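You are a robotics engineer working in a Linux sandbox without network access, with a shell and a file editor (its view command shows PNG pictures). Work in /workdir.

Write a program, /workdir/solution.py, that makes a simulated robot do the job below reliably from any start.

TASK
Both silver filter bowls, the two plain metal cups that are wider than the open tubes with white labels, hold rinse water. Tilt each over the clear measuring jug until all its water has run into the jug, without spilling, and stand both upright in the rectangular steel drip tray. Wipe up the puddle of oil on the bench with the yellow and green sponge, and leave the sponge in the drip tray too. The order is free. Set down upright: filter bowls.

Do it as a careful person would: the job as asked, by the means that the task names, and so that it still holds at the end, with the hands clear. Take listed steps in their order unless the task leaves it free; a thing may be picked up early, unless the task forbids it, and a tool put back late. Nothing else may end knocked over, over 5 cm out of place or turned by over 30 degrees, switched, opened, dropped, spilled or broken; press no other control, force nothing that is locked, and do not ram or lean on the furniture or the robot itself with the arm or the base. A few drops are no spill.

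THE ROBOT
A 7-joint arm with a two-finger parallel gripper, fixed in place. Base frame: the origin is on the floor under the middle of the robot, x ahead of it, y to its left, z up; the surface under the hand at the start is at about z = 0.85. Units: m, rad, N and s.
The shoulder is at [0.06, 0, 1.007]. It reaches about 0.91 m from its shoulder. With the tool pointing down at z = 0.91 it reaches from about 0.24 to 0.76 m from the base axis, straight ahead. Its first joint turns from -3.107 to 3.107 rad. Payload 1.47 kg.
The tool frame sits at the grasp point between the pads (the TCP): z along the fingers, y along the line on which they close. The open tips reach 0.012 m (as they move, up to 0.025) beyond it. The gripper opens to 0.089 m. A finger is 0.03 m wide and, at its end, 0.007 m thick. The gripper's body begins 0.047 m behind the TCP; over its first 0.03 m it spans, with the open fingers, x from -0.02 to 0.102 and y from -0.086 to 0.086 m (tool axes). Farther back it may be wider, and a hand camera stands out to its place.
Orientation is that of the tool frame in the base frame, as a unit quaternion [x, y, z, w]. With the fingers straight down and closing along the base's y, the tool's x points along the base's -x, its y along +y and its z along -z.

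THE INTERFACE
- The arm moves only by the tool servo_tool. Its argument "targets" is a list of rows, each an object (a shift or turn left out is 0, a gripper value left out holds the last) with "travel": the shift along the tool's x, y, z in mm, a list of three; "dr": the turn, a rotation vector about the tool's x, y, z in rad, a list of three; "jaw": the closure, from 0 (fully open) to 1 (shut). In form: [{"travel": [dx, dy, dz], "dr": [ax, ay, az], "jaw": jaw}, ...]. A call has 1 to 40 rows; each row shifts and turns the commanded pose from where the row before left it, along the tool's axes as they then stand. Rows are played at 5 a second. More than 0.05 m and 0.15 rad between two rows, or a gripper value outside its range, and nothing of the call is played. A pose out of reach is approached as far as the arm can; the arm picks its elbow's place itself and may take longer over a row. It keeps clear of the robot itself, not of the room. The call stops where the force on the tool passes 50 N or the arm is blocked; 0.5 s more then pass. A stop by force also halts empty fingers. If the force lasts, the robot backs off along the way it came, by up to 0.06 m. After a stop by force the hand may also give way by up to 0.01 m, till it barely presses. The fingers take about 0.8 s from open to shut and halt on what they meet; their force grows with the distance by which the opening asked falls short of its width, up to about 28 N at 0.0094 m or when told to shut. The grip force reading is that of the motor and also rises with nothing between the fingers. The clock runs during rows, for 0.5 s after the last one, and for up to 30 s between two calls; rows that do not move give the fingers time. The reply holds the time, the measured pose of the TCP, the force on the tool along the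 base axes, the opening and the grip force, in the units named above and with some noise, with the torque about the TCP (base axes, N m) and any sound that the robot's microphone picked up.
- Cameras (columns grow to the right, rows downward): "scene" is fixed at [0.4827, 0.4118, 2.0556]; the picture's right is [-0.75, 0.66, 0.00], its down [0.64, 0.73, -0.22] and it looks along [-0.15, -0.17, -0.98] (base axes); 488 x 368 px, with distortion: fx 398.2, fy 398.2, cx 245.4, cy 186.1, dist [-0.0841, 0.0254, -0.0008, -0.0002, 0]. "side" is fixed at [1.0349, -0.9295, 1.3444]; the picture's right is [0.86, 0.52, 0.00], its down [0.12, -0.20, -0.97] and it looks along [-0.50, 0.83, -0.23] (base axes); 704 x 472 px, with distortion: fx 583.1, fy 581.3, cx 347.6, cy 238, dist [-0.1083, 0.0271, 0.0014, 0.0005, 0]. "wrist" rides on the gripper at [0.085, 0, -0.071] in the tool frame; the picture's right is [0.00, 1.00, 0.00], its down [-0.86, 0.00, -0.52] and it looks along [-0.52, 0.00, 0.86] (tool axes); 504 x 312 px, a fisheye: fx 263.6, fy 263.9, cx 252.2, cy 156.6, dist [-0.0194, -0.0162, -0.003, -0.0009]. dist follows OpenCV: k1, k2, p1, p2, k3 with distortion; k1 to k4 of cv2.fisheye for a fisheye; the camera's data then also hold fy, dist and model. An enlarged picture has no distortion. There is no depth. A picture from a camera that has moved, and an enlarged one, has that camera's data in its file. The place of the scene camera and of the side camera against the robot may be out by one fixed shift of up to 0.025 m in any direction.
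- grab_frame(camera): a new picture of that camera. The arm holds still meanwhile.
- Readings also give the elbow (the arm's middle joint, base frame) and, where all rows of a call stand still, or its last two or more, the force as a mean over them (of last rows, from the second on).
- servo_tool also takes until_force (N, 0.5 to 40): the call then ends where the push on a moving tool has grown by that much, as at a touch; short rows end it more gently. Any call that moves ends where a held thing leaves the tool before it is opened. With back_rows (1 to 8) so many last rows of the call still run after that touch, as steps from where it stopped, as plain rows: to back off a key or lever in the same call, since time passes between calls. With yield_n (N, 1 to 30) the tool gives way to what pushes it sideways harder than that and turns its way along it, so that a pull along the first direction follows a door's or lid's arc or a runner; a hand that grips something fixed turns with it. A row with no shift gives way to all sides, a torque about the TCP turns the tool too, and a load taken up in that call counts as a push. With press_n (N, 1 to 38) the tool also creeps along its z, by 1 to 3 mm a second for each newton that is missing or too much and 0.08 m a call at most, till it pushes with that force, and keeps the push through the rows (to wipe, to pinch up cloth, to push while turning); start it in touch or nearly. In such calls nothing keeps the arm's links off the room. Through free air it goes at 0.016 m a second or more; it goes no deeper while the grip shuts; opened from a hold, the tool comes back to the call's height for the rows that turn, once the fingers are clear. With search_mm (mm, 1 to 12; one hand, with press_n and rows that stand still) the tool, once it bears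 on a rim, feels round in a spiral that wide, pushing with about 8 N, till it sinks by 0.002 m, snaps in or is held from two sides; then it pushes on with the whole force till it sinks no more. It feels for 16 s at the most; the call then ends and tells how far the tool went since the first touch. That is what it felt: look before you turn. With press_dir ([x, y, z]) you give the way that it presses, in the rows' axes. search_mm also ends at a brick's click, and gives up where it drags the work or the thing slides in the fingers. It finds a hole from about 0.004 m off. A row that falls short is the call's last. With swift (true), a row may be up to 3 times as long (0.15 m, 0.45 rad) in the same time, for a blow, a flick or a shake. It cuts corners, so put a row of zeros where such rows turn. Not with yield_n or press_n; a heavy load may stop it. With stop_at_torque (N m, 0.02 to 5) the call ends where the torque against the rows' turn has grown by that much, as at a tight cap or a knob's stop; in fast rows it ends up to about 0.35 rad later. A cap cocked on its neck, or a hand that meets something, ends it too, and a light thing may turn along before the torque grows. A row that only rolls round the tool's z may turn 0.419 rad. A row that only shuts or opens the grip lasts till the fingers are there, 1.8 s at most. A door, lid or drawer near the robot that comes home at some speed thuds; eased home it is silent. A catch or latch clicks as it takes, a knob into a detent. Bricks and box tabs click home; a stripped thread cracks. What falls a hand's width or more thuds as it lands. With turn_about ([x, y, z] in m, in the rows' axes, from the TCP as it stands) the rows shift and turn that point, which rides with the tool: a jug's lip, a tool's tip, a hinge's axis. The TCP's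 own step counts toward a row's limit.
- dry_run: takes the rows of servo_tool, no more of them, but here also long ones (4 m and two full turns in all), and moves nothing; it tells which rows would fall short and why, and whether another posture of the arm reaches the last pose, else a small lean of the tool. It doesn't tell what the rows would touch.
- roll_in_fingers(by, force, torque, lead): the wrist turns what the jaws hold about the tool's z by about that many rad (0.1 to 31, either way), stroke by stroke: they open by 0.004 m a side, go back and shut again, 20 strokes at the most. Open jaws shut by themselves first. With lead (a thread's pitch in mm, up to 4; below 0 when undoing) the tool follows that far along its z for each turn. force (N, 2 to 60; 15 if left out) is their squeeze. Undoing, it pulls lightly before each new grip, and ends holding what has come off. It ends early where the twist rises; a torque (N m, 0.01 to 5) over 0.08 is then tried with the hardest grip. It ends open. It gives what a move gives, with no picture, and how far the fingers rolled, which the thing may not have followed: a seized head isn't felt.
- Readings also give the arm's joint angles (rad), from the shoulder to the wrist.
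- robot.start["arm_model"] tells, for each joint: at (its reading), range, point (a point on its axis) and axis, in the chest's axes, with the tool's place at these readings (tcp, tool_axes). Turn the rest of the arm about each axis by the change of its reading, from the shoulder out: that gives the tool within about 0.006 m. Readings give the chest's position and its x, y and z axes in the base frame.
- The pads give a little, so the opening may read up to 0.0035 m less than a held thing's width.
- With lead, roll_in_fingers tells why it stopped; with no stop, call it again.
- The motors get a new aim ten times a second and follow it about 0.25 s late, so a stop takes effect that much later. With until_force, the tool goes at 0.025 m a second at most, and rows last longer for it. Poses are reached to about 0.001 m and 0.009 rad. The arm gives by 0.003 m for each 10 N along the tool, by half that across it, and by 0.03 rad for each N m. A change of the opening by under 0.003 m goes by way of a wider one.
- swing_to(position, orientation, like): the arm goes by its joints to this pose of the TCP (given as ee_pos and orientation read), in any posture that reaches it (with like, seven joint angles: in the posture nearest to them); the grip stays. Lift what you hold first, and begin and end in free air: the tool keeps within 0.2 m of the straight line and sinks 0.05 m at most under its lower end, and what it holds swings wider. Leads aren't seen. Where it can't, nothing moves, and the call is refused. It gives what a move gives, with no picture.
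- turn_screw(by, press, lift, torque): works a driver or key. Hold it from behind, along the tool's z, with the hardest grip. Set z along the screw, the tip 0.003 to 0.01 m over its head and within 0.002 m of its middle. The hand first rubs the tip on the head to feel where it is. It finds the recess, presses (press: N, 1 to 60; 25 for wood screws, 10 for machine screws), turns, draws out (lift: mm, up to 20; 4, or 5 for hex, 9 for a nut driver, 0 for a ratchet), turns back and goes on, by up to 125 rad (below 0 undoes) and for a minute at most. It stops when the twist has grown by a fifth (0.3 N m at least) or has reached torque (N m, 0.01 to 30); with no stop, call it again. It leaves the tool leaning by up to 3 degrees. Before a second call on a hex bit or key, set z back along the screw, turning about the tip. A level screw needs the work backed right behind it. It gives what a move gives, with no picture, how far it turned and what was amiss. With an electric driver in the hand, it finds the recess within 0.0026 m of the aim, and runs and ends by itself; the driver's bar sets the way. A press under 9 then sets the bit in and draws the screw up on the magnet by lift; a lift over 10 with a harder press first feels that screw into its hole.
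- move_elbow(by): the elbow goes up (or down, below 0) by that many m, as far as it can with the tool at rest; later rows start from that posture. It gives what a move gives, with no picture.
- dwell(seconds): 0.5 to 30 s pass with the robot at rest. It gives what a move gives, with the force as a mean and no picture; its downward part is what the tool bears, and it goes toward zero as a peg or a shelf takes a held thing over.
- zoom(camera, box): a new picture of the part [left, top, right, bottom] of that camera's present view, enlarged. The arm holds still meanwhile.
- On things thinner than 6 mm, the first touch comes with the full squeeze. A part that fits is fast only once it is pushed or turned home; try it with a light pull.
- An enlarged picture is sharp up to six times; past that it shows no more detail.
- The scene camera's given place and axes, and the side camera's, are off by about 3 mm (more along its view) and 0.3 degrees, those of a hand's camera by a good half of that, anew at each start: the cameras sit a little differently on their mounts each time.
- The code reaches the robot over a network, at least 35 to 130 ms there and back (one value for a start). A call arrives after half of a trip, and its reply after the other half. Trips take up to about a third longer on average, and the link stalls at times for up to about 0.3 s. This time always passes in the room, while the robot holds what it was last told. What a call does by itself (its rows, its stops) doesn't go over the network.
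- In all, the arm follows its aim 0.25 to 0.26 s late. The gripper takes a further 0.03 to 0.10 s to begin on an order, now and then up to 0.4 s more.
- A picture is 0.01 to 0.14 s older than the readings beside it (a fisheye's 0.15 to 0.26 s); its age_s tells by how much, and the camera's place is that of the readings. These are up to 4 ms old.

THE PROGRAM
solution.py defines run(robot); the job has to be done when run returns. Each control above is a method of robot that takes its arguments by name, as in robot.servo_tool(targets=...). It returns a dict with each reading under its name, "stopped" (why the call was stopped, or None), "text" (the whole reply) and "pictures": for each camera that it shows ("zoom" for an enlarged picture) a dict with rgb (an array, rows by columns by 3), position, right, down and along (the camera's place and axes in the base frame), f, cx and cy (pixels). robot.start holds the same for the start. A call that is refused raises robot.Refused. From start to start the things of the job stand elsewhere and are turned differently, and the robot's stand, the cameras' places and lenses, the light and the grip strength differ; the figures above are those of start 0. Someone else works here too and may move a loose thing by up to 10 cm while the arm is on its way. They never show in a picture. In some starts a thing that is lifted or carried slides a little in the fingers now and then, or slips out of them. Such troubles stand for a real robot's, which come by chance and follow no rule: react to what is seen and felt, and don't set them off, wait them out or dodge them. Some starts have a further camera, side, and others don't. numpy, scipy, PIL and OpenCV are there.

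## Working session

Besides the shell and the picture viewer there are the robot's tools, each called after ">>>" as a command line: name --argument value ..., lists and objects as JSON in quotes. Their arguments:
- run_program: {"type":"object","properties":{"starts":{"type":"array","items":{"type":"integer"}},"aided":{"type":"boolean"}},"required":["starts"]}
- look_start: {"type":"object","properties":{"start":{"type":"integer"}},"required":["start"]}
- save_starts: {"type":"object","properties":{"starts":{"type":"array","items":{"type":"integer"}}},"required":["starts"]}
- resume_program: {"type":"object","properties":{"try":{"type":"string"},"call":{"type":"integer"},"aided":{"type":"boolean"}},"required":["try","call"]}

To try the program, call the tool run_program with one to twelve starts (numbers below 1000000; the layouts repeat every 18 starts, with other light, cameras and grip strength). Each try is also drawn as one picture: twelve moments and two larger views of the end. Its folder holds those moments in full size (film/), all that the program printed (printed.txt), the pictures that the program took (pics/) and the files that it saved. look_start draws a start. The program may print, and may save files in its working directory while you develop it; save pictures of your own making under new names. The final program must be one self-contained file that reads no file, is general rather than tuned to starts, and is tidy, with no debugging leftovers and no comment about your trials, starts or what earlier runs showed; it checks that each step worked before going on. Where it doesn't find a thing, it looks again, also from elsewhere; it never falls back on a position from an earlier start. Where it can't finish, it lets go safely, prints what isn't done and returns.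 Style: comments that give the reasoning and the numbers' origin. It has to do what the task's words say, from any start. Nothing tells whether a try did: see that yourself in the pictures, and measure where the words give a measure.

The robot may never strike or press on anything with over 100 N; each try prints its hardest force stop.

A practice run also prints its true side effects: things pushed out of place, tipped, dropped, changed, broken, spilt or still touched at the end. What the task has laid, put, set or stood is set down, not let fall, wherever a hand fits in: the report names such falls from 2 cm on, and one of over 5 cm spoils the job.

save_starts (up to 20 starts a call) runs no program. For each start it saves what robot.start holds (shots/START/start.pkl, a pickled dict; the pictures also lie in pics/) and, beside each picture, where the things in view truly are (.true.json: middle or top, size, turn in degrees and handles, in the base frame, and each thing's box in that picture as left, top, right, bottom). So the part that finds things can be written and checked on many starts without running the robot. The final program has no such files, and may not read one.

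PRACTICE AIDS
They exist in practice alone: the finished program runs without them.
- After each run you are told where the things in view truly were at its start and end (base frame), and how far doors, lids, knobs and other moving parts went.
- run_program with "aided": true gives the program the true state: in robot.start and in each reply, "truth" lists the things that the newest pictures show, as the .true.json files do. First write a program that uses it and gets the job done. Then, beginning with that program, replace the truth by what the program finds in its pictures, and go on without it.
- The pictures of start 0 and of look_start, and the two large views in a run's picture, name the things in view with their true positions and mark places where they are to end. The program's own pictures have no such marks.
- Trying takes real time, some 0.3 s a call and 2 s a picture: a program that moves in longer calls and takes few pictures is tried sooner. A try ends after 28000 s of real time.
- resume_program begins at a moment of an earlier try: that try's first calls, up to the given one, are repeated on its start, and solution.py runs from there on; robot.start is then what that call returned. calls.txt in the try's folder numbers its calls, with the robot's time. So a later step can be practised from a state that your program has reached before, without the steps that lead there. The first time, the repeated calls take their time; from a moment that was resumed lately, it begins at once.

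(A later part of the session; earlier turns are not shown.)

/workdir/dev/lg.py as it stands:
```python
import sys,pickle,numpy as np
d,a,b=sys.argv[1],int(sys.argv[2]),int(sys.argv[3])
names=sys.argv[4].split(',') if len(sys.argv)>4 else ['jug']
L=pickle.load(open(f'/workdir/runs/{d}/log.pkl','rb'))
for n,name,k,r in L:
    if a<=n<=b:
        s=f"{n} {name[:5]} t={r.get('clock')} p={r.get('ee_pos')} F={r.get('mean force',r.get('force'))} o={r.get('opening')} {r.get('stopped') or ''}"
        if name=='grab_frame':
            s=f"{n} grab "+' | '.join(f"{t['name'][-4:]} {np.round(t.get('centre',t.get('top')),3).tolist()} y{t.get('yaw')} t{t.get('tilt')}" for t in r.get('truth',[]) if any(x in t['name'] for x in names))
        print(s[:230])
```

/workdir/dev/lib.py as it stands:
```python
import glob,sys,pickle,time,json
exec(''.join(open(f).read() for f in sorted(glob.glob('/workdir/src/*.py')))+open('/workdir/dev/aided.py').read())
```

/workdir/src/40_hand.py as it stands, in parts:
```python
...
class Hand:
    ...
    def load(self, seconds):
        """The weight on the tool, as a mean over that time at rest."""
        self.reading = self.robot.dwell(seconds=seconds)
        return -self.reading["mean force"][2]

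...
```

```bash
cd /workdir; python dev/lg.py 015_start52 66 104 jug,bowl | sed 's/ | bowl \[0.167[^|]*//' ; echo; python dev/lg.py 015_start53 135 156 jug,bowl | sed 's/bowl \[0.159[^|]*//'
```

```text
66 servo t=77.4 p=[0.3944, 0.273, 1.1245] F=[-0.5, -0.4, -3.4] o=0.0732 
67 dwell t=78.7 p=[0.3945, 0.2733, 1.1244] F=[-0.29, -0.07, -3.69] o=0.0732 
68 grab bowl [0.4, 0.267, 1.095] y140.0 t0 |  jug [0.444, 0.064, 0.922] y-136.0 t0
69 servo t=81.2 p=[0.4642, 0.1427, 1.1462] F=[1.2, -0.1, -3.4] o=0.0732 
70 swing t=82.4 p=[0.466, 0.1428, 1.148] F=[-0.4, -0.1, -3.5] o=0.0732 
71 swing t=83.5 p=[0.4659, 0.1425, 1.1482] F=[-0.3, 0.1, -3.7] o=0.0732 
72 servo t=85.1 p=[0.4836, 0.0718, 1.1588] F=[0.0, -0.5, -4.5] o=0.0732 
73 swing t=86.2 p=[0.4835, 0.0707, 1.1593] F=[-0.1, 0.1, -3.5] o=0.0732 
74 swing t=87.3 p=[0.4833, 0.0712, 1.1594] F=[0.0, 0.5, -3.3] o=0.0732 
75 dwell t=88.5 p=[0.4832, 0.0707, 1.16] F=[0.17, 0.01, -4.0] o=0.0732 
76 grab bowl [0.478, 0.07, 1.13] y-157.0 t25 |  jug [0.444, 0.064, 0.922] y-136.0 t0
77 dwell t=89.8 p=[0.4832, 0.0707, 1.1599] F=[0.04, 0.04, -4.01] o=0.0732 
78 grab bowl [0.478, 0.07, 1.129] y-157.0 t25 |  jug [0.444, 0.064, 0.922] y-136.0 t0
79 servo t=91.8 p=[0.4688, 0.1158, 1.1491] F=[-0.9, 0.2, -3.5] o=0.0732 
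80 swing t=92.9 p=[0.467, 0.1158, 1.1479] F=[-0.8, 0.8, -3.6] o=0.0732 
81 swing t=94.0 p=[0.4677, 0.1159, 1.1473] F=[0.5, -0.6, -3.2] o=0.0732 
82 swing t=95.0 p=[0.4674, 0.1159, 1.1481] F=[0.1, -0.4, -4.1] o=0.0732 
83 servo t=96.9 p=[0.4462, 0.1585, 1.1358] F=[0.4, -0.1, -3.7] o=0.0732 
84 swing t=97.9 p=[0.4464, 0.1582, 1.1363] F=[-0.1, 0.2, -4.0] o=0.0732 
85 swing t=99.0 p=[0.4466, 0.1581, 1.1361] F=[-0.5, -0.4, -3.4] o=0.0732 
86 servo t=101.1 p=[0.4232, 0.1968, 1.1248] F=[-1.1, 0.1, -3.9] o=0.0732 
87 servo t=103.3 p=[0.422, 0.1972, 1.1183] F=[-0.1, 0.7, -4.1] o=0.0732 
88 dwell t=104.4 p=[0.4218, 0.1974, 1.1184] F=[0.24, -0.19, -3.88] o=0.0732 
89 grab bowl [0.42, 0.204, 1.088] y114.0 t29 |  jug [0.444, 0.064, 0.922] y-136.0 t0
90 dwell t=105.6 p=[0.4218, 0.1974, 1.1184] F=[0.05, -0.18, -4.04] o=0.0732 
91 grab bowl [0.42, 0.204, 1.088] y114.0 t29 |  jug [0.444, 0.064, 0.922] y-136.0 t0
92 dwell t=109.4 p=[0.4218, 0.1974, 1.1184] F=[0.02, 0.06, -3.89] o=0.0732 
93 servo t=111.2 p=[0.4338, 0.1186, 1.083] F=[0.4, -0.1, -3.7] o=0.0732 
94 servo t=114.4 p=[0.4394, 0.0914, 1.0765] F=[0.5, 0.5, -2.7] o=0.0732 
95 dwell t=118.1 p=[0.4393, 0.0919, 1.0768] F=[-0.07, -0.11, -2.5] o=0.0732 
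96 dwell t=121.7 p=[0.4393, 0.0919, 1.0768] F=[-0.03, -0.16, -2.58] o=0.0732 
97 dwell t=122.8 p=[0.4393, 0.0919, 1.0768] F=[0.13, 0.04, -2.33] o=0.0732 
98 grab bowl [0.434, 0.125, 1.063] y179.0 t88 |  jug [0.445, 0.06, 0.922] y-136.0 t0
99 servo t=126.2 p=[0.421, 0.1977, 1.1201] F=[0.4, -0.2, -1.8] o=0.0732 
100 servo t=127.8 p=[0.4213, 0.1984, 1.1254] F=[-0.7, 0.5, -2.5] o=0.0732 
101 servo t=131.5 p=[0.4817, -0.0095, 1.1543] F=[-0.2, -0.6, -3.1] o=0.0732 
102 swing t=132.7 p=[0.4816, -0.01, 1.1541] F=[-0.1, 0.6, -1.6] o=0.0732 
103 swing t=133.7 p=[0.4817, -0.0103, 1.1543] F=[0.3, -0.3, -2.0] o=0.0732 
104 swing t=134.8 p=[0.4818, -0.01, 1.1541] F=[0.9, 1.1, -2.4] o=0.0732 

135 servo t=176.3 p=[0.4797, 0.1115, 1.1488] F=[-0.4, -0.3, -5.1] o=0.0728 
136 swing t=177.3 p=[0.4799, 0.1111, 1.1483] F=[0.9, -0.3, -3.4] o=0.0728 
137 swing t=178.3 p=[0.4803, 0.1112, 1.1482] F=[0.3, -0.3, -4.9] o=0.0728 
138 servo t=180.1 p=[0.4607, 0.1528, 1.1367] F=[0.0, 0.0, -4.5] o=0.0728 
139 swing t=181.0 p=[0.4605, 0.1534, 1.1367] F=[0.0, -0.3, -4.4] o=0.0728 
140 swing t=182.1 p=[0.4603, 0.1537, 1.1368] F=[0.5, 0.4, -3.6] o=0.0728 
141 servo t=183.8 p=[0.4355, 0.1935, 1.1252] F=[-0.4, -0.3, -3.6] o=0.0728 
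142 servo t=186.0 p=[0.4355, 0.1942, 1.1183] F=[0.6, -0.8, -3.3] o=0.0728 
143 dwell t=187.0 p=[0.4354, 0.1942, 1.1178] F=[-0.04, -0.22, -3.87] o=0.0728 
144 grab bowl [0.435, 0.199, 1.088] y114.0 t29 |  jug [0.456, 0.06, 0.922] y-49.0 t0 | 
145 dwell t=188.1 p=[0.4354, 0.1942, 1.1178] F=[-0.06, 0.21, -3.52] o=0.0728 
146 grab bowl [0.435, 0.199, 1.088] y114.0 t29 |  jug [0.456, 0.06, 0.922] y-49.0 t0 | 
147 dwell t=191.7 p=[0.4354, 0.1941, 1.1178] F=[-0.12, -0.13, -4.03] o=0.0728 
148 servo t=193.5 p=[0.4468, 0.1136, 1.0819] F=[-0.3, 0.6, -4.5] o=0.0728 
149 servo t=196.8 p=[0.4526, 0.0881, 1.0777] F=[-0.3, 1.4, -1.7] o=0.0728 
150 dwell t=200.3 p=[0.4524, 0.0877, 1.0775] F=[0.5, 1.28, -0.76] o=0.0728 
151 dwell t=203.9 p=[0.4524, 0.0878, 1.0775] F=[0.08, 1.17, -0.66] o=0.0728 
152 dwell t=204.9 p=[0.4523, 0.0878, 1.0775] F=[0.37, 1.26, -0.77] o=0.0728 
153 grab bowl [0.448, 0.114, 1.043] y123.0 t58 |  jug [0.457, 0.055, 0.922] y-48.0 t0 | 
154 servo t=208.3 p=[0.4342, 0.1951, 1.1186] F=[-0.3, -0.1, -3.9] o=0.0728 
155 servo t=209.8 p=[0.4359, 0.1945, 1.1244] F=[0.2, -0.5, -4.2] o=0.0728 
156 servo t=213.6 p=[0.5066, -0.0267, 1.1546] F=[-0.3, 0.3, -4.7] o=0.0728 
```

View /workdir/runs/015_start53/film.png

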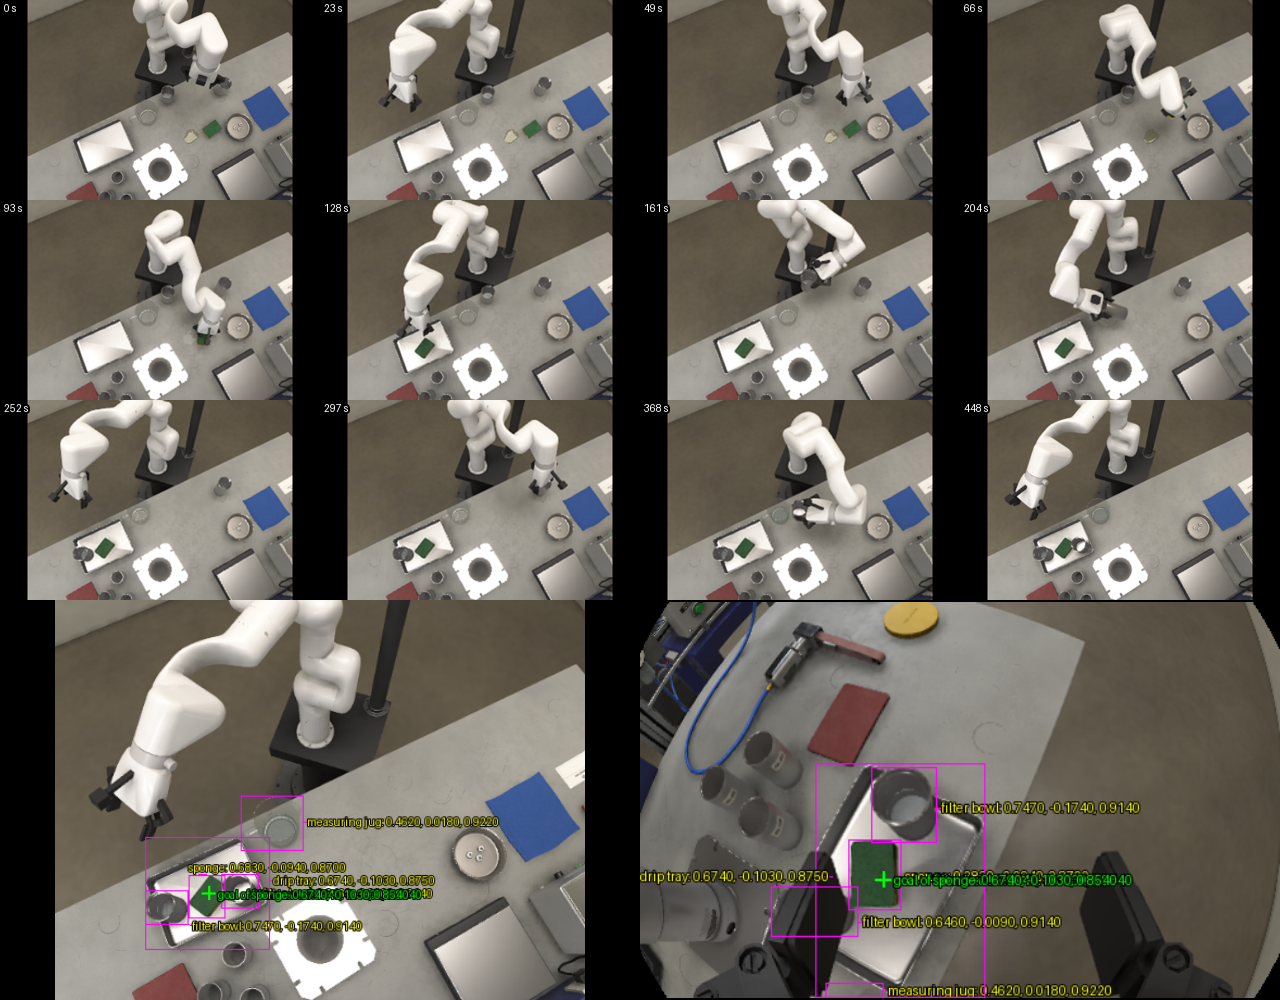

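```bash
cd /workdir; cat > dev/t3.py <<'E'
from lib import *
for d in sorted(glob.glob('/workdir/runs/01[45]_start*')):
    L=pickle.load(open(d+'/log.pkl','rb'))
    print(d[-7:])
    last=None
    for i,(n,name,k,r) in enumerate(L):
        if name!='grab_frame' : continue
        q=L[i-1][3]
        if not 0.06<q['opening']<0.0738: continue
        p=np.array(q['ee_pos']);R=Rotation.from_quat(q['orientation']).as_matrix()
        c=[t for t in r.get('truth',[]) if t['name']=='filter bowl']
        if not c: continue
        t=min(c,key=lambda t:np.linalg.norm(np.array(t['centre'])-p))
        if np.linalg.norm(t['centre']-p)>0.1: continue
        dip=np.degrees(np.arctan2(-R[2,2],R[2,0]))
        o=(R.T@(t['centre']-p)*1000).round()
        key=(round(dip/5),tuple((o/2).round()))
        if key==last: continue
        last=key
        print('  ',n,'dip',round(dip),'tilt',t['tilt'],'c',o,'W',-q['mean force'][2],'T',(R.T@q['wrist_torque']).round(2),'o',q['opening'],'g',q['grip_force'])
E
python dev/t3.py | head -120
```

```text
start45
start48
   130 dip 30 tilt 0 c [-21.  -0.  21.] W 3.77 T [-0.   -0.04  0.02] o 0.0718 g 27.4
   136 dip 55 tilt 24 c [-21.  -0.  23.] W 3.96 T [ 0.    0.08 -0.05] o 0.0718 g 27.6
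   151 dip 60 tilt 29 c [-24.  -0.  24.] W 3.73 T [0.01 0.03 0.03] o 0.0711 g 27.5
   160 dip 140 tilt 108 c [-25.   0.  25.] W 2.62 T [0.01 0.06 0.02] o 0.0711 g 27.3
   168 dip 55 tilt 23 c [-25.  -0.  25.] W 2.21 T [-0.    0.01 -0.01] o 0.0711 g 27.2
   176 dip 30 tilt 2 c [-24.  -0.  24.] W 2.29 T [-0.03  0.01 -0.01] o 0.0711 g 27.3
   217 dip 30 tilt 0 c [-19.  -0.  21.] W 3.79 T [-0.   -0.06  0.02] o 0.0716 g 27.8
   226 dip 55 tilt 23 c [-18.  -0.  23.] W 4.03 T [0.02 0.04 0.03] o 0.0716 g 27.5
   238 dip 60 tilt 28 c [-19.  -0.  23.] W 3.74 T [ 0.02  0.01 -0.  ] o 0.0716 g 27.5
   240 dip 60 tilt 28 c [-19.  -0.  22.] W 3.89 T [ 0.02  0.04 -0.05] o 0.0716 g 26.9
   247 dip 140 tilt 107 c [-19.  -1.  22.] W 2.19 T [ 0.05  0.11 -0.04] o 0.0716 g 27.6
   257 dip 55 tilt 22 c [-19.  -0.  22.] W 2.12 T [-0.   -0.04  0.01] o 0.0716 g 27.1
   270 dip 31 tilt 2 c [-19.   0.  22.] W 2.46 T [-0.   -0.02  0.02] o 0.0716 g 27.0
start45
   66 dip 30 tilt 0 c [-20.   0.  21.] W 3.76 T [-0.02 -0.02  0.02] o 0.073 g 27.8
   72 dip 55 tilt 25 c [-20.   0.  21.] W 4.07 T [ 0.02  0.01 -0.01] o 0.073 g 27.4
   85 dip 60 tilt 30 c [-20.   0.  21.] W 3.82 T [-0.    0.04  0.01] o 0.073 g 27.8
   94 dip 140 tilt 104 c [-18.  -0.  24.] W 2.2 T [ 0.02  0.1  -0.04] o 0.073 g 27.6
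   103 dip 55 tilt 20 c [-18.   0.  25.] W 2.43 T [ 0.   -0.01  0.01] o 0.073 g 28.1
   111 dip 30 tilt 5 c [-18.  -0.  25.] W 2.51 T [ 0.02 -0.06 -0.03] o 0.073 g 27.1
   202 dip 30 tilt 0 c [-20.   0.  22.] W 3.87 T [ 0.03 -0.01 -0.01] o 0.0726 g 27.4
   211 dip 55 tilt 25 c [-20.   0.  22.] W 3.84 T [0.04 0.05 0.02] o 0.0726 g 28.0
   224 dip 60 tilt 30 c [-20.   1.  22.] W 4.01 T [0.01 0.03 0.01] o 0.0726 g 27.8
   233 dip 140 tilt 108 c [-20.  -0.  23.] W 2.3 T [ 0.    0.08 -0.02] o 0.0726 g 27.2
   242 dip 55 tilt 23 c [-20.   1.  23.] W 2.54 T [ 0.    0.02 -0.03] o 0.0726 g 27.4
   256 dip 30 tilt 2 c [-19.   0.  22.] W 2.2 T [ 0.04 -0.02  0.01] o 0.0726 g 27.3
start46
   73 dip 30 tilt 1 c [-54.  -0.  46.] W 3.89 T [ 0.02 -0.08  0.  ] o 0.0719 g 26.5
   82 dip 55 tilt 21 c [-52.   1.  49.] W 3.75 T [-0.01  0.03  0.02] o 0.0719 g 26.6
   94 dip 60 tilt 23 c [-50.   1.  52.] W 3.87 T [-0.02  0.1   0.  ] o 0.0719 g 26.5
start47
   161 dip 30 tilt 0 c [-20.   0.  22.] W 3.91 T [ 0.03 -0.02  0.01] o 0.0723 g 27.3
   168 dip 55 tilt 22 c [-20.  -0.  24.] W 3.69 T [ 0.01  0.05 -0.01] o 0.0723 g 27.7
   180 dip 60 tilt 27 c [-19.  -0.  23.] W 4.01 T [ 0.04  0.04 -0.01] o 0.0718 g 27.4
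   189 dip 140 tilt 105 c [-18.   0.  24.] W 2.51 T [0.04 0.09 0.  ] o 0.0711 g 25.8
   197 dip 55 tilt 20 c [-18.  -0.  25.] W 2.51 T [ 0.03 -0.02 -0.  ] o 0.0711 g 26.0
   208 dip 30 tilt 5 c [-19.  11.  26.] W 2.33 T [-0.33 -0.07  0.01] o 0.0711 g 25.8
   247 dip 30 tilt 0 c [-22.  -1.  22.] W 4.01 T [ 0.   -0.03 -0.01] o 0.0728 g 28.3
   256 dip 55 tilt 24 c [-21.   0.  23.] W 4.02 T [-0.    0.04  0.01] o 0.0728 g 28.3
   262 dip 60 tilt 28 c [-21.   0.  23.] W 3.78 T [0.01 0.05 0.  ] o 0.0728 g 27.8
   271 dip 140 tilt 105 c [-19.  -0.  26.] W 2.46 T [ 0.06  0.08 -0.01] o 0.0728 g 27.1
   276 dip 54 tilt 20 c [-20.  -0.  25.] W 2.37 T [-0.01  0.    0.  ] o 0.0728 g 27.6
   292 dip 30 tilt 5 c [-20.  -0.  25.] W 2.23 T [ 0.01 -0.03  0.02] o 0.0728 g 27.4
start49
   73 dip 30 tilt 0 c [-20.   0.  22.] W 3.71 T [-0.   -0.04 -0.03] o 0.0714 g 27.5
   79 dip 55 tilt 25 c [-21.  -0.  22.] W 3.81 T [ 0.01  0.03 -0.02] o 0.0714 g 27.9
   95 dip 60 tilt 28 c [-20.   1.  24.] W 3.51 T [-0.01  0.04 -0.01] o 0.0714 g 27.2
   104 dip 140 tilt 108 c [-20.   0.  23.] W 2.19 T [-0.01  0.08 -0.03] o 0.0714 g 27.3
   112 dip 55 tilt 23 c [-21.   0.  23.] W 2.43 T [0.01 0.01 0.01] o 0.0714 g 27.1
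   120 dip 30 tilt 2 c [-20.   1.  23.] W 2.69 T [-0.   -0.04  0.01] o 0.0714 g 26.8
   257 dip 30 tilt 0 c [-19.   0.  22.] W 3.85 T [-0.02 -0.01  0.01] o 0.0726 g 27.5
   263 dip 55 tilt 23 c [-23.   0.  25.] W 3.77 T [0.03 0.04 0.01] o 0.0726 g 27.1
   275 dip 60 tilt 28 c [-24.  -0.  24.] W 4.03 T [-0.    0.05  0.02] o 0.0726 g 27.7
   284 dip 140 tilt 107 c [-23.  -0.  25.] W 2.25 T [-0.01  0.1   0.01] o 0.0726 g 27.4
   292 dip 55 tilt 22 c [-23.  -0.  25.] W 2.49 T [-0.04  0.03  0.03] o 0.0726 g 27.2
   303 dip 30 tilt 3 c [-24.  -0.  25.] W 2.16 T [0.03 0.01 0.02] o 0.0726 g 27.0
start50
   118 dip 30 tilt 0 c [-19.  -0.  23.] W 3.74 T [-0.03 -0.03 -0.01] o 0.0725 g 27.7
   125 dip 55 tilt 24 c [-19.  -0.  23.] W 3.63 T [0.02 0.05 0.04] o 0.0725 g 27.8
   137 dip 60 tilt 30 c [-20.   0.  23.] W 3.55 T [-0.    0.08 -0.03] o 0.0725 g 27.5
   146 dip 140 tilt 109 c [-19.  -0.  23.] W 2.33 T [ 0.01  0.08 -0.  ] o 0.0725 g 28.0
   157 dip 55 tilt 24 c [-20.  -1.  23.] W 2.39 T [0.   0.01 0.  ] o 0.0725 g 27.1
   165 dip 30 tilt 0 c [-20.  -8.  23.] W 2.23 T [ 0.24 -0.04  0.02] o 0.0725 g 27.7
   198 dip 30 tilt 0 c [-21.  -0.  23.] W 3.51 T [-0.04 -0.   -0.02] o 0.0722 g 28.0
   204 dip 55 tilt 25 c [-20.  -0.  22.] W 3.72 T [-0.03  0.02  0.03] o 0.0722 g 27.7
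   219 dip 60 tilt 30 c [-21.  -1.  22.] W 3.8 T [-0.    0.09  0.02] o 0.0722 g 27.7
   228 dip 140 tilt 103 c [-18.   0.  27.] W 2.38 T [-0.02  0.11 -0.03] o 0.0722 g 27.3
   239 dip 55 tilt 17 c [-19.  -0.  27.] W 2.31 T [-0.02  0.02 -0.02] o 0.0722 g 26.4
   253 dip 30 tilt 7 c [-18.   1.  27.] W 2.48 T [ 0.05 -0.01  0.04] o 0.0722 g 26.7
start51
   70 dip 30 tilt 0 c [-20.  -0.  23.] W 3.72 T [ 0.01 -0.01  0.02] o 0.0709 g 27.7
   76 dip 55 tilt 25 c [-21.  -0.  22.] W 3.52 T [-0.04  0.06  0.04] o 0.0709 g 28.0
   89 dip 60 tilt 30 c [-21.   0.  22.] W 3.98 T [-0.    0.07 -0.04] o 0.0709 g 27.6
   98 dip 140 tilt 110 c [-21.  -0.  22.] W 2.2 T [0.02 0.08 0.01] o 0.0709 g 28.1
   107 dip 55 tilt 25 c [-21.   0.  22.] W 2.17 T [ 0.    0.02 -0.01] o 0.0709 g 27.8
   115 dip 30 tilt 0 c [-21.   1.  23.] W 2.57 T [ 0.01 -0.05 -0.01] o 0.0709 g 27.7
   245 dip 30 tilt 0 c [-19.  -0.  22.] W 3.77 T [ 0.03 -0.03 -0.  ] o 0.0725 g 27.7
   254 dip 55 tilt 25 c [-20.  -0.  22.] W 3.72 T [0.01 0.06 0.01] o 0.0725 g 27.9
   270 dip 60 tilt 29 c [-19.   0.  23.] W 3.73 T [-0.    0.03 -0.03] o 0.0725 g 27.6
   272 dip 60 tilt 29 c [-19.   0.  22.] W 3.67 T [ 0.01  0.06 -0.01] o 0.0725 g 27.6
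   279 dip 140 tilt 108 c [-19.   1.  23.] W 2.29 T [ 0.    0.1  -0.04] o 0.0725 g 27.1
   287 dip 55 tilt 23 c [-18.   1.  23.] W 2.22 T [-0.01  0.04  0.03] o 0.0725 g 27.0
   295 dip 30 tilt 2 c [-19.   0.  23.] W 2.28 T [ 0.   -0.03  0.02] o 0.0725 g 27.4
start52
   68 dip 30 tilt 0 c [-21.  -0.  22.] W 3.69 T [ 0.   -0.04  0.01] o 0.0732 g 27.4
   76 dip 55 tilt 25 c [-21.  -0.  22.] W 4.0 T [0.02 0.02 0.  ] o 0.0732 g 28.0
   78 dip 55 tilt 25 c [-22.  -0.  22.] W 4.01 T [0.02 0.03 0.03] o 0.0732 g 27.7
   89 dip 60 tilt 29 c [-21.   1.  23.] W 3.88 T [-0.02  0.03  0.  ] o 0.0732 g 27.5
   98 dip 140 tilt 88 c [-11.  -0.  34.] W 2.33 T [0.03 0.09 0.02] o 0.0732 g 27.5
   107 dip 55 tilt 3 c [-12.   0.  34.] W 2.42 T [-0.05  0.    0.04] o 0.0732 g 27.4
   124 dip 30 tilt 22 c [-11.   0.  35.] W 2.38 T [-0.01 -0.12 -0.  ] o 0.0732 g 27.8
   260 dip 30 tilt 0 c [-21.   0.  23.] W 3.89 T [ 0.01 -0.02  0.01] o 0.0723 g 27.5
   265 dip 55 tilt 25 c [-21.  -0.  23.] W 3.91 T [ 0.    0.04 -0.01] o 0.0723 g 27.6
   278 dip 60 tilt 26 c [-19.   0.  26.] W 4.03 T [-0.01  0.02  0.04] o 0.0721 g 26.7
   287 dip 140 tilt 106 c [-19.   0.  28.] W 2.5 T [-0.    0.13 -0.01] o 0.0713 g 24.6
   296 dip 55 tilt 21 c [-19.   0.  28.] W 2.57 T [-0.03  0.06  0.  ] o 0.0713 g 24.6
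   310 dip 30 tilt 4 c [-19.   1.  27.] W 2.17 T [-0.01 -0.05  0.02] o 0.0713 g 24.9
start53
   122 dip 30 tilt 0 c [-19.   0.  23.] W 3.98 T [ 0.   -0.04 -0.03] o 0.0728 g 22.9
   132 dip 55 tilt 25 c [-20.   0.  23.] W 3.83 T [-0.    0.03 -0.02] o 0.0728 g 22.6
   144 dip 60 tilt 29 c [-19.  -0.  23.] W 3.87 T [0.03 0.03 0.  ] o 0.0728 g 22.4
   153 dip 140 tilt 58 c [10.  0. 42.] W 0.77 T [-0.   -0.06  0.  ] o 0.0728 g 23.3
   162 dip 55 tilt 5 c [-6. -1. 38.] W 3.94 T [-0.02 -0.05  0.03] o 0.0728 g 23.0
   177 dip 30 tilt 30 c [-6.  0. 37.] W 3.77 T [ 0.   -0.18 -0.03] o 0.0728 g 23.1
   256 dip 30 tilt 0 c [-21.  -1.  21.] W 3.68 T [-0.02 -0.01 -0.02] o 0.0713 g 23.1
   259 dip 55 tilt 25 c [-22.  -0.  21.] W 3.75 T [-0.02  0.03 -0.01] o 0.0713 g 23.1
   261 dip 55 tilt 25 c [-21.  -0.  21.] W 3.68 T [ 0.02  0.03 -0.02] o 0.0713 g 22.8
   272 dip 60 tilt 30 c [-21.  -0.  21.] W 3.76 T [-0.03  0.08 -0.  ] o 0.0713 g 22.9
   281 dip 140 tilt 109 c [-21.  -0.  22.] W 2.17 T [-0.03  0.1  -0.02] o 0.0713 g 22.5
   294 dip 55 tilt 24 c [-21.  -0.  22.] W 2.32 T [0.02 0.01 0.04] o 0.0713 g 22.7
   308 dip 30 tilt 1 c [-21.  -0.  22.] W 2.19 T [ 0.01 -0.01 -0.01] o 0.0713 g 22.9
```

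```bash
cd /workdir; python dev/lg.py 015_start47 203 214 bowl | cut -c1-170; echo;  python dev/lg.py 015_start50 161 171 bowl| cut -c1-170; echo; python dev/lg.py 015_start46 64 75 bowl| cut -c1-170; python - <<'E'
import pickle
for d,a,b in(('015_start47',205,213),('015_start46',68,74)):
  for n,name,k,r in pickle.load(open(f'/workdir/runs/{d}/log.pkl','rb')):
    if a<=n<=b and 'wrist_torque' in r: print(n,name,r['wrist_torque'],r['grip_force'],r['joint angles'])
E
```

```text
203 swing t=277.9 p=[0.5536, -0.1637, 1.1361] F=[-0.7, -0.7, -2.5] o=0.0711 
204 swing t=278.9 p=[0.5535, -0.1641, 1.1364] F=[-0.1, 0.1, -2.3] o=0.0711 
205 servo t=280.3 p=[0.5816, -0.2011, 1.125] F=[0.1, 0.3, -2.2] o=0.0711 
206 servo t=281.6 p=[0.6459, -0.2318, 1.0945] F=[-1.3, -2.4, -2.4] o=0.0711 
207 dwell t=282.7 p=[0.6496, -0.2223, 1.0941] F=[-0.17, 0.41, -2.33] o=0.0711 
208 grab bowl [0.658, -0.237, 1.065] y-22.0 t5 | bowl [0.281, 0.375, 0.91] y26.0 t0
209 servo t=285.4 p=[0.647, -0.2239, 0.9532] F=[0.4, 0.0, -2.9] o=0.0711 
210 servo t=287.2 p=[0.6463, -0.2271, 0.9441] F=[0.6, 0.3, -1.7] o=0.0711 stopped in row 6: the force on the tool changed by as much as was asked; the commanded pose now 
211 servo t=288.4 p=[0.6471, -0.2273, 0.9444] F=[0.08, -0.04, -0.77] o=0.0886 
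212 dwell t=289.5 p=[0.647, -0.2273, 0.9443] F=[0.29, 0.04, 0.04] o=0.0886 
213 grab bowl [0.663, -0.233, 0.914] y-20.0 t0 | bowl [0.281, 0.375, 0.91] y26.0 t0
214 servo t=292.6 p=[0.5831, -0.2024, 1.1239] F=[-0.2, -0.1, 0.2] o=0.0886 

161 grab bowl [0.254, 0.262, 0.91] y134.0 t0 | bowl [0.489, -0.065, 1.129] y10.0 t24
162 servo t=223.4 p=[0.5982, -0.1549, 1.1248] F=[0.7, 0.1, -2.8] o=0.0725 
163 servo t=225.9 p=[0.6867, -0.1783, 1.094] F=[0.3, 2.5, -2.9] o=0.0725 
164 dwell t=227.0 p=[0.6839, -0.1872, 1.094] F=[-0.15, -0.16, -2.23] o=0.0725 
165 grab bowl [0.254, 0.262, 0.91] y134.0 t0 | bowl [0.696, -0.182, 1.065] y1.0 t0
166 servo t=230.5 p=[0.6861, -0.1814, 0.9549] F=[-1.0, 0.2, -2.3] o=0.0725 
167 servo t=232.5 p=[0.6864, -0.1811, 0.9427] F=[1.1, 0.0, 0.2] o=0.0725 stopped in row 7: the force on the tool changed by as much as was asked; the commanded pose now l
168 servo t=233.5 p=[0.6854, -0.1807, 0.943] F=[0.01, -0.16, 0.16] o=0.0889 
169 dwell t=234.6 p=[0.6854, -0.1808, 0.9429] F=[0.21, 0.05, 0.4] o=0.0889 
170 grab bowl [0.254, 0.262, 0.91] y134.0 t0 | bowl [0.696, -0.183, 0.914] y1.0 t0
171 servo t=237.7 p=[0.5963, -0.1556, 1.1246] F=[0.8, 0.3, -0.1] o=0.0889 

64 servo t=75.5 p=[0.3909, 0.2989, 0.9401] F=[0.0, -0.4, 0.9] o=0.0892 
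65 dwell t=76.6 p=[0.3906, 0.2988, 0.9403] F=[-0.23, 0.0, -0.04] o=0.0892 
66 grab bowl [0.434, 0.095, 0.91] y-63.0 t0 | bowl [0.414, 0.28, 0.91] y-5.0 t0
67 servo t=77.7 p=[0.4072, 0.2868, 0.9392] F=[0.1, 0.3, -0.2] o=0.0892 
68 dwell t=78.8 p=[0.4071, 0.2868, 0.9392] F=[-0.01, -0.03, -0.05] o=0.0892 
69 grab bowl [0.434, 0.095, 0.91] y-63.0 t0 | bowl [0.414, 0.28, 0.91] y-5.0 t0
70 servo t=80.6 p=[0.407, 0.2866, 0.9394] F=[-0.25, -0.29, 0.23] o=0.0724 
71 servo t=83.8 p=[0.4059, 0.2851, 1.1256] F=[0.2, 0.4, -4.4] o=0.0719 
72 dwell t=84.9 p=[0.406, 0.2853, 1.1254] F=[-0.32, -0.14, -3.89] o=0.0719 
73 grab bowl [0.434, 0.095, 0.91] y-63.0 t0 | bowl [0.416, 0.278, 1.056] y-10.0 t1
74 servo t=88.1 p=[0.469, 0.1341, 1.1472] F=[-0.5, 0.1, -4.3] o=0.0719 
75 swing t=89.2 p=[0.469, 0.1335, 1.1485] F=[0.2, -0.5, -3.3] o=0.0719 
205 servo_tool [-0.04, 0.05, -0.04] 25.8 [-0.353, -0.253, -0.021, 2.4, -0.03, -0.054, 0.021]
206 servo_tool [0.12, 0.03, 0.18] 25.5 [-0.305, 0.023, -0.063, 2.203, 0.049, -0.134, -0.045]
207 dwell [-0.12, 0.12, -0.29] 25.8 [-0.295, 0.024, -0.061, 2.203, 0.038, -0.134, -0.035]
209 servo_tool [0.01, 0.04, 0.02] 26.2 [-0.34, 0.311, -0.024, 2.313, -0.003, -0.529, 0.01]
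210 servo_tool [0.03, 0.01, -0.03] 25.8 [-0.353, 0.335, -0.023, 2.311, -0.019, -0.548, 0.017]
211 servo_tool [-0.02, -0.01, 0.02] 0.0 [-0.353, 0.335, -0.023, 2.307, -0.017, -0.548, 0.017]
212 dwell [0.02, 0.0, -0.05] 0.1 [-0.353, 0.335, -0.023, 2.307, -0.017, -0.548, 0.017]
68 dwell [-0.01, -0.01, 0.04] 0.0 [1.1, 0.131, 0.038, 2.206, -1.054, 1.353, 2.334]
70 servo_tool [-0.05, -0.04, 0.0] 27.4 [1.1, 0.131, 0.038, 2.208, -1.056, 1.353, 2.337]
71 servo_tool [0.01, 0.05, 0.0] 26.7 [1.086, -0.091, 0.086, 1.967, -0.991, 1.613, 1.953]
72 dwell [0.06, 0.06, 0.02] 26.5 [1.087, -0.089, 0.086, 1.967, -0.991, 1.613, 1.953]
74 servo_tool [0.04, -0.03, 0.02] 26.7 [1.11, -0.698, -0.428, 2.318, -0.937, 1.07, 1.129]
```

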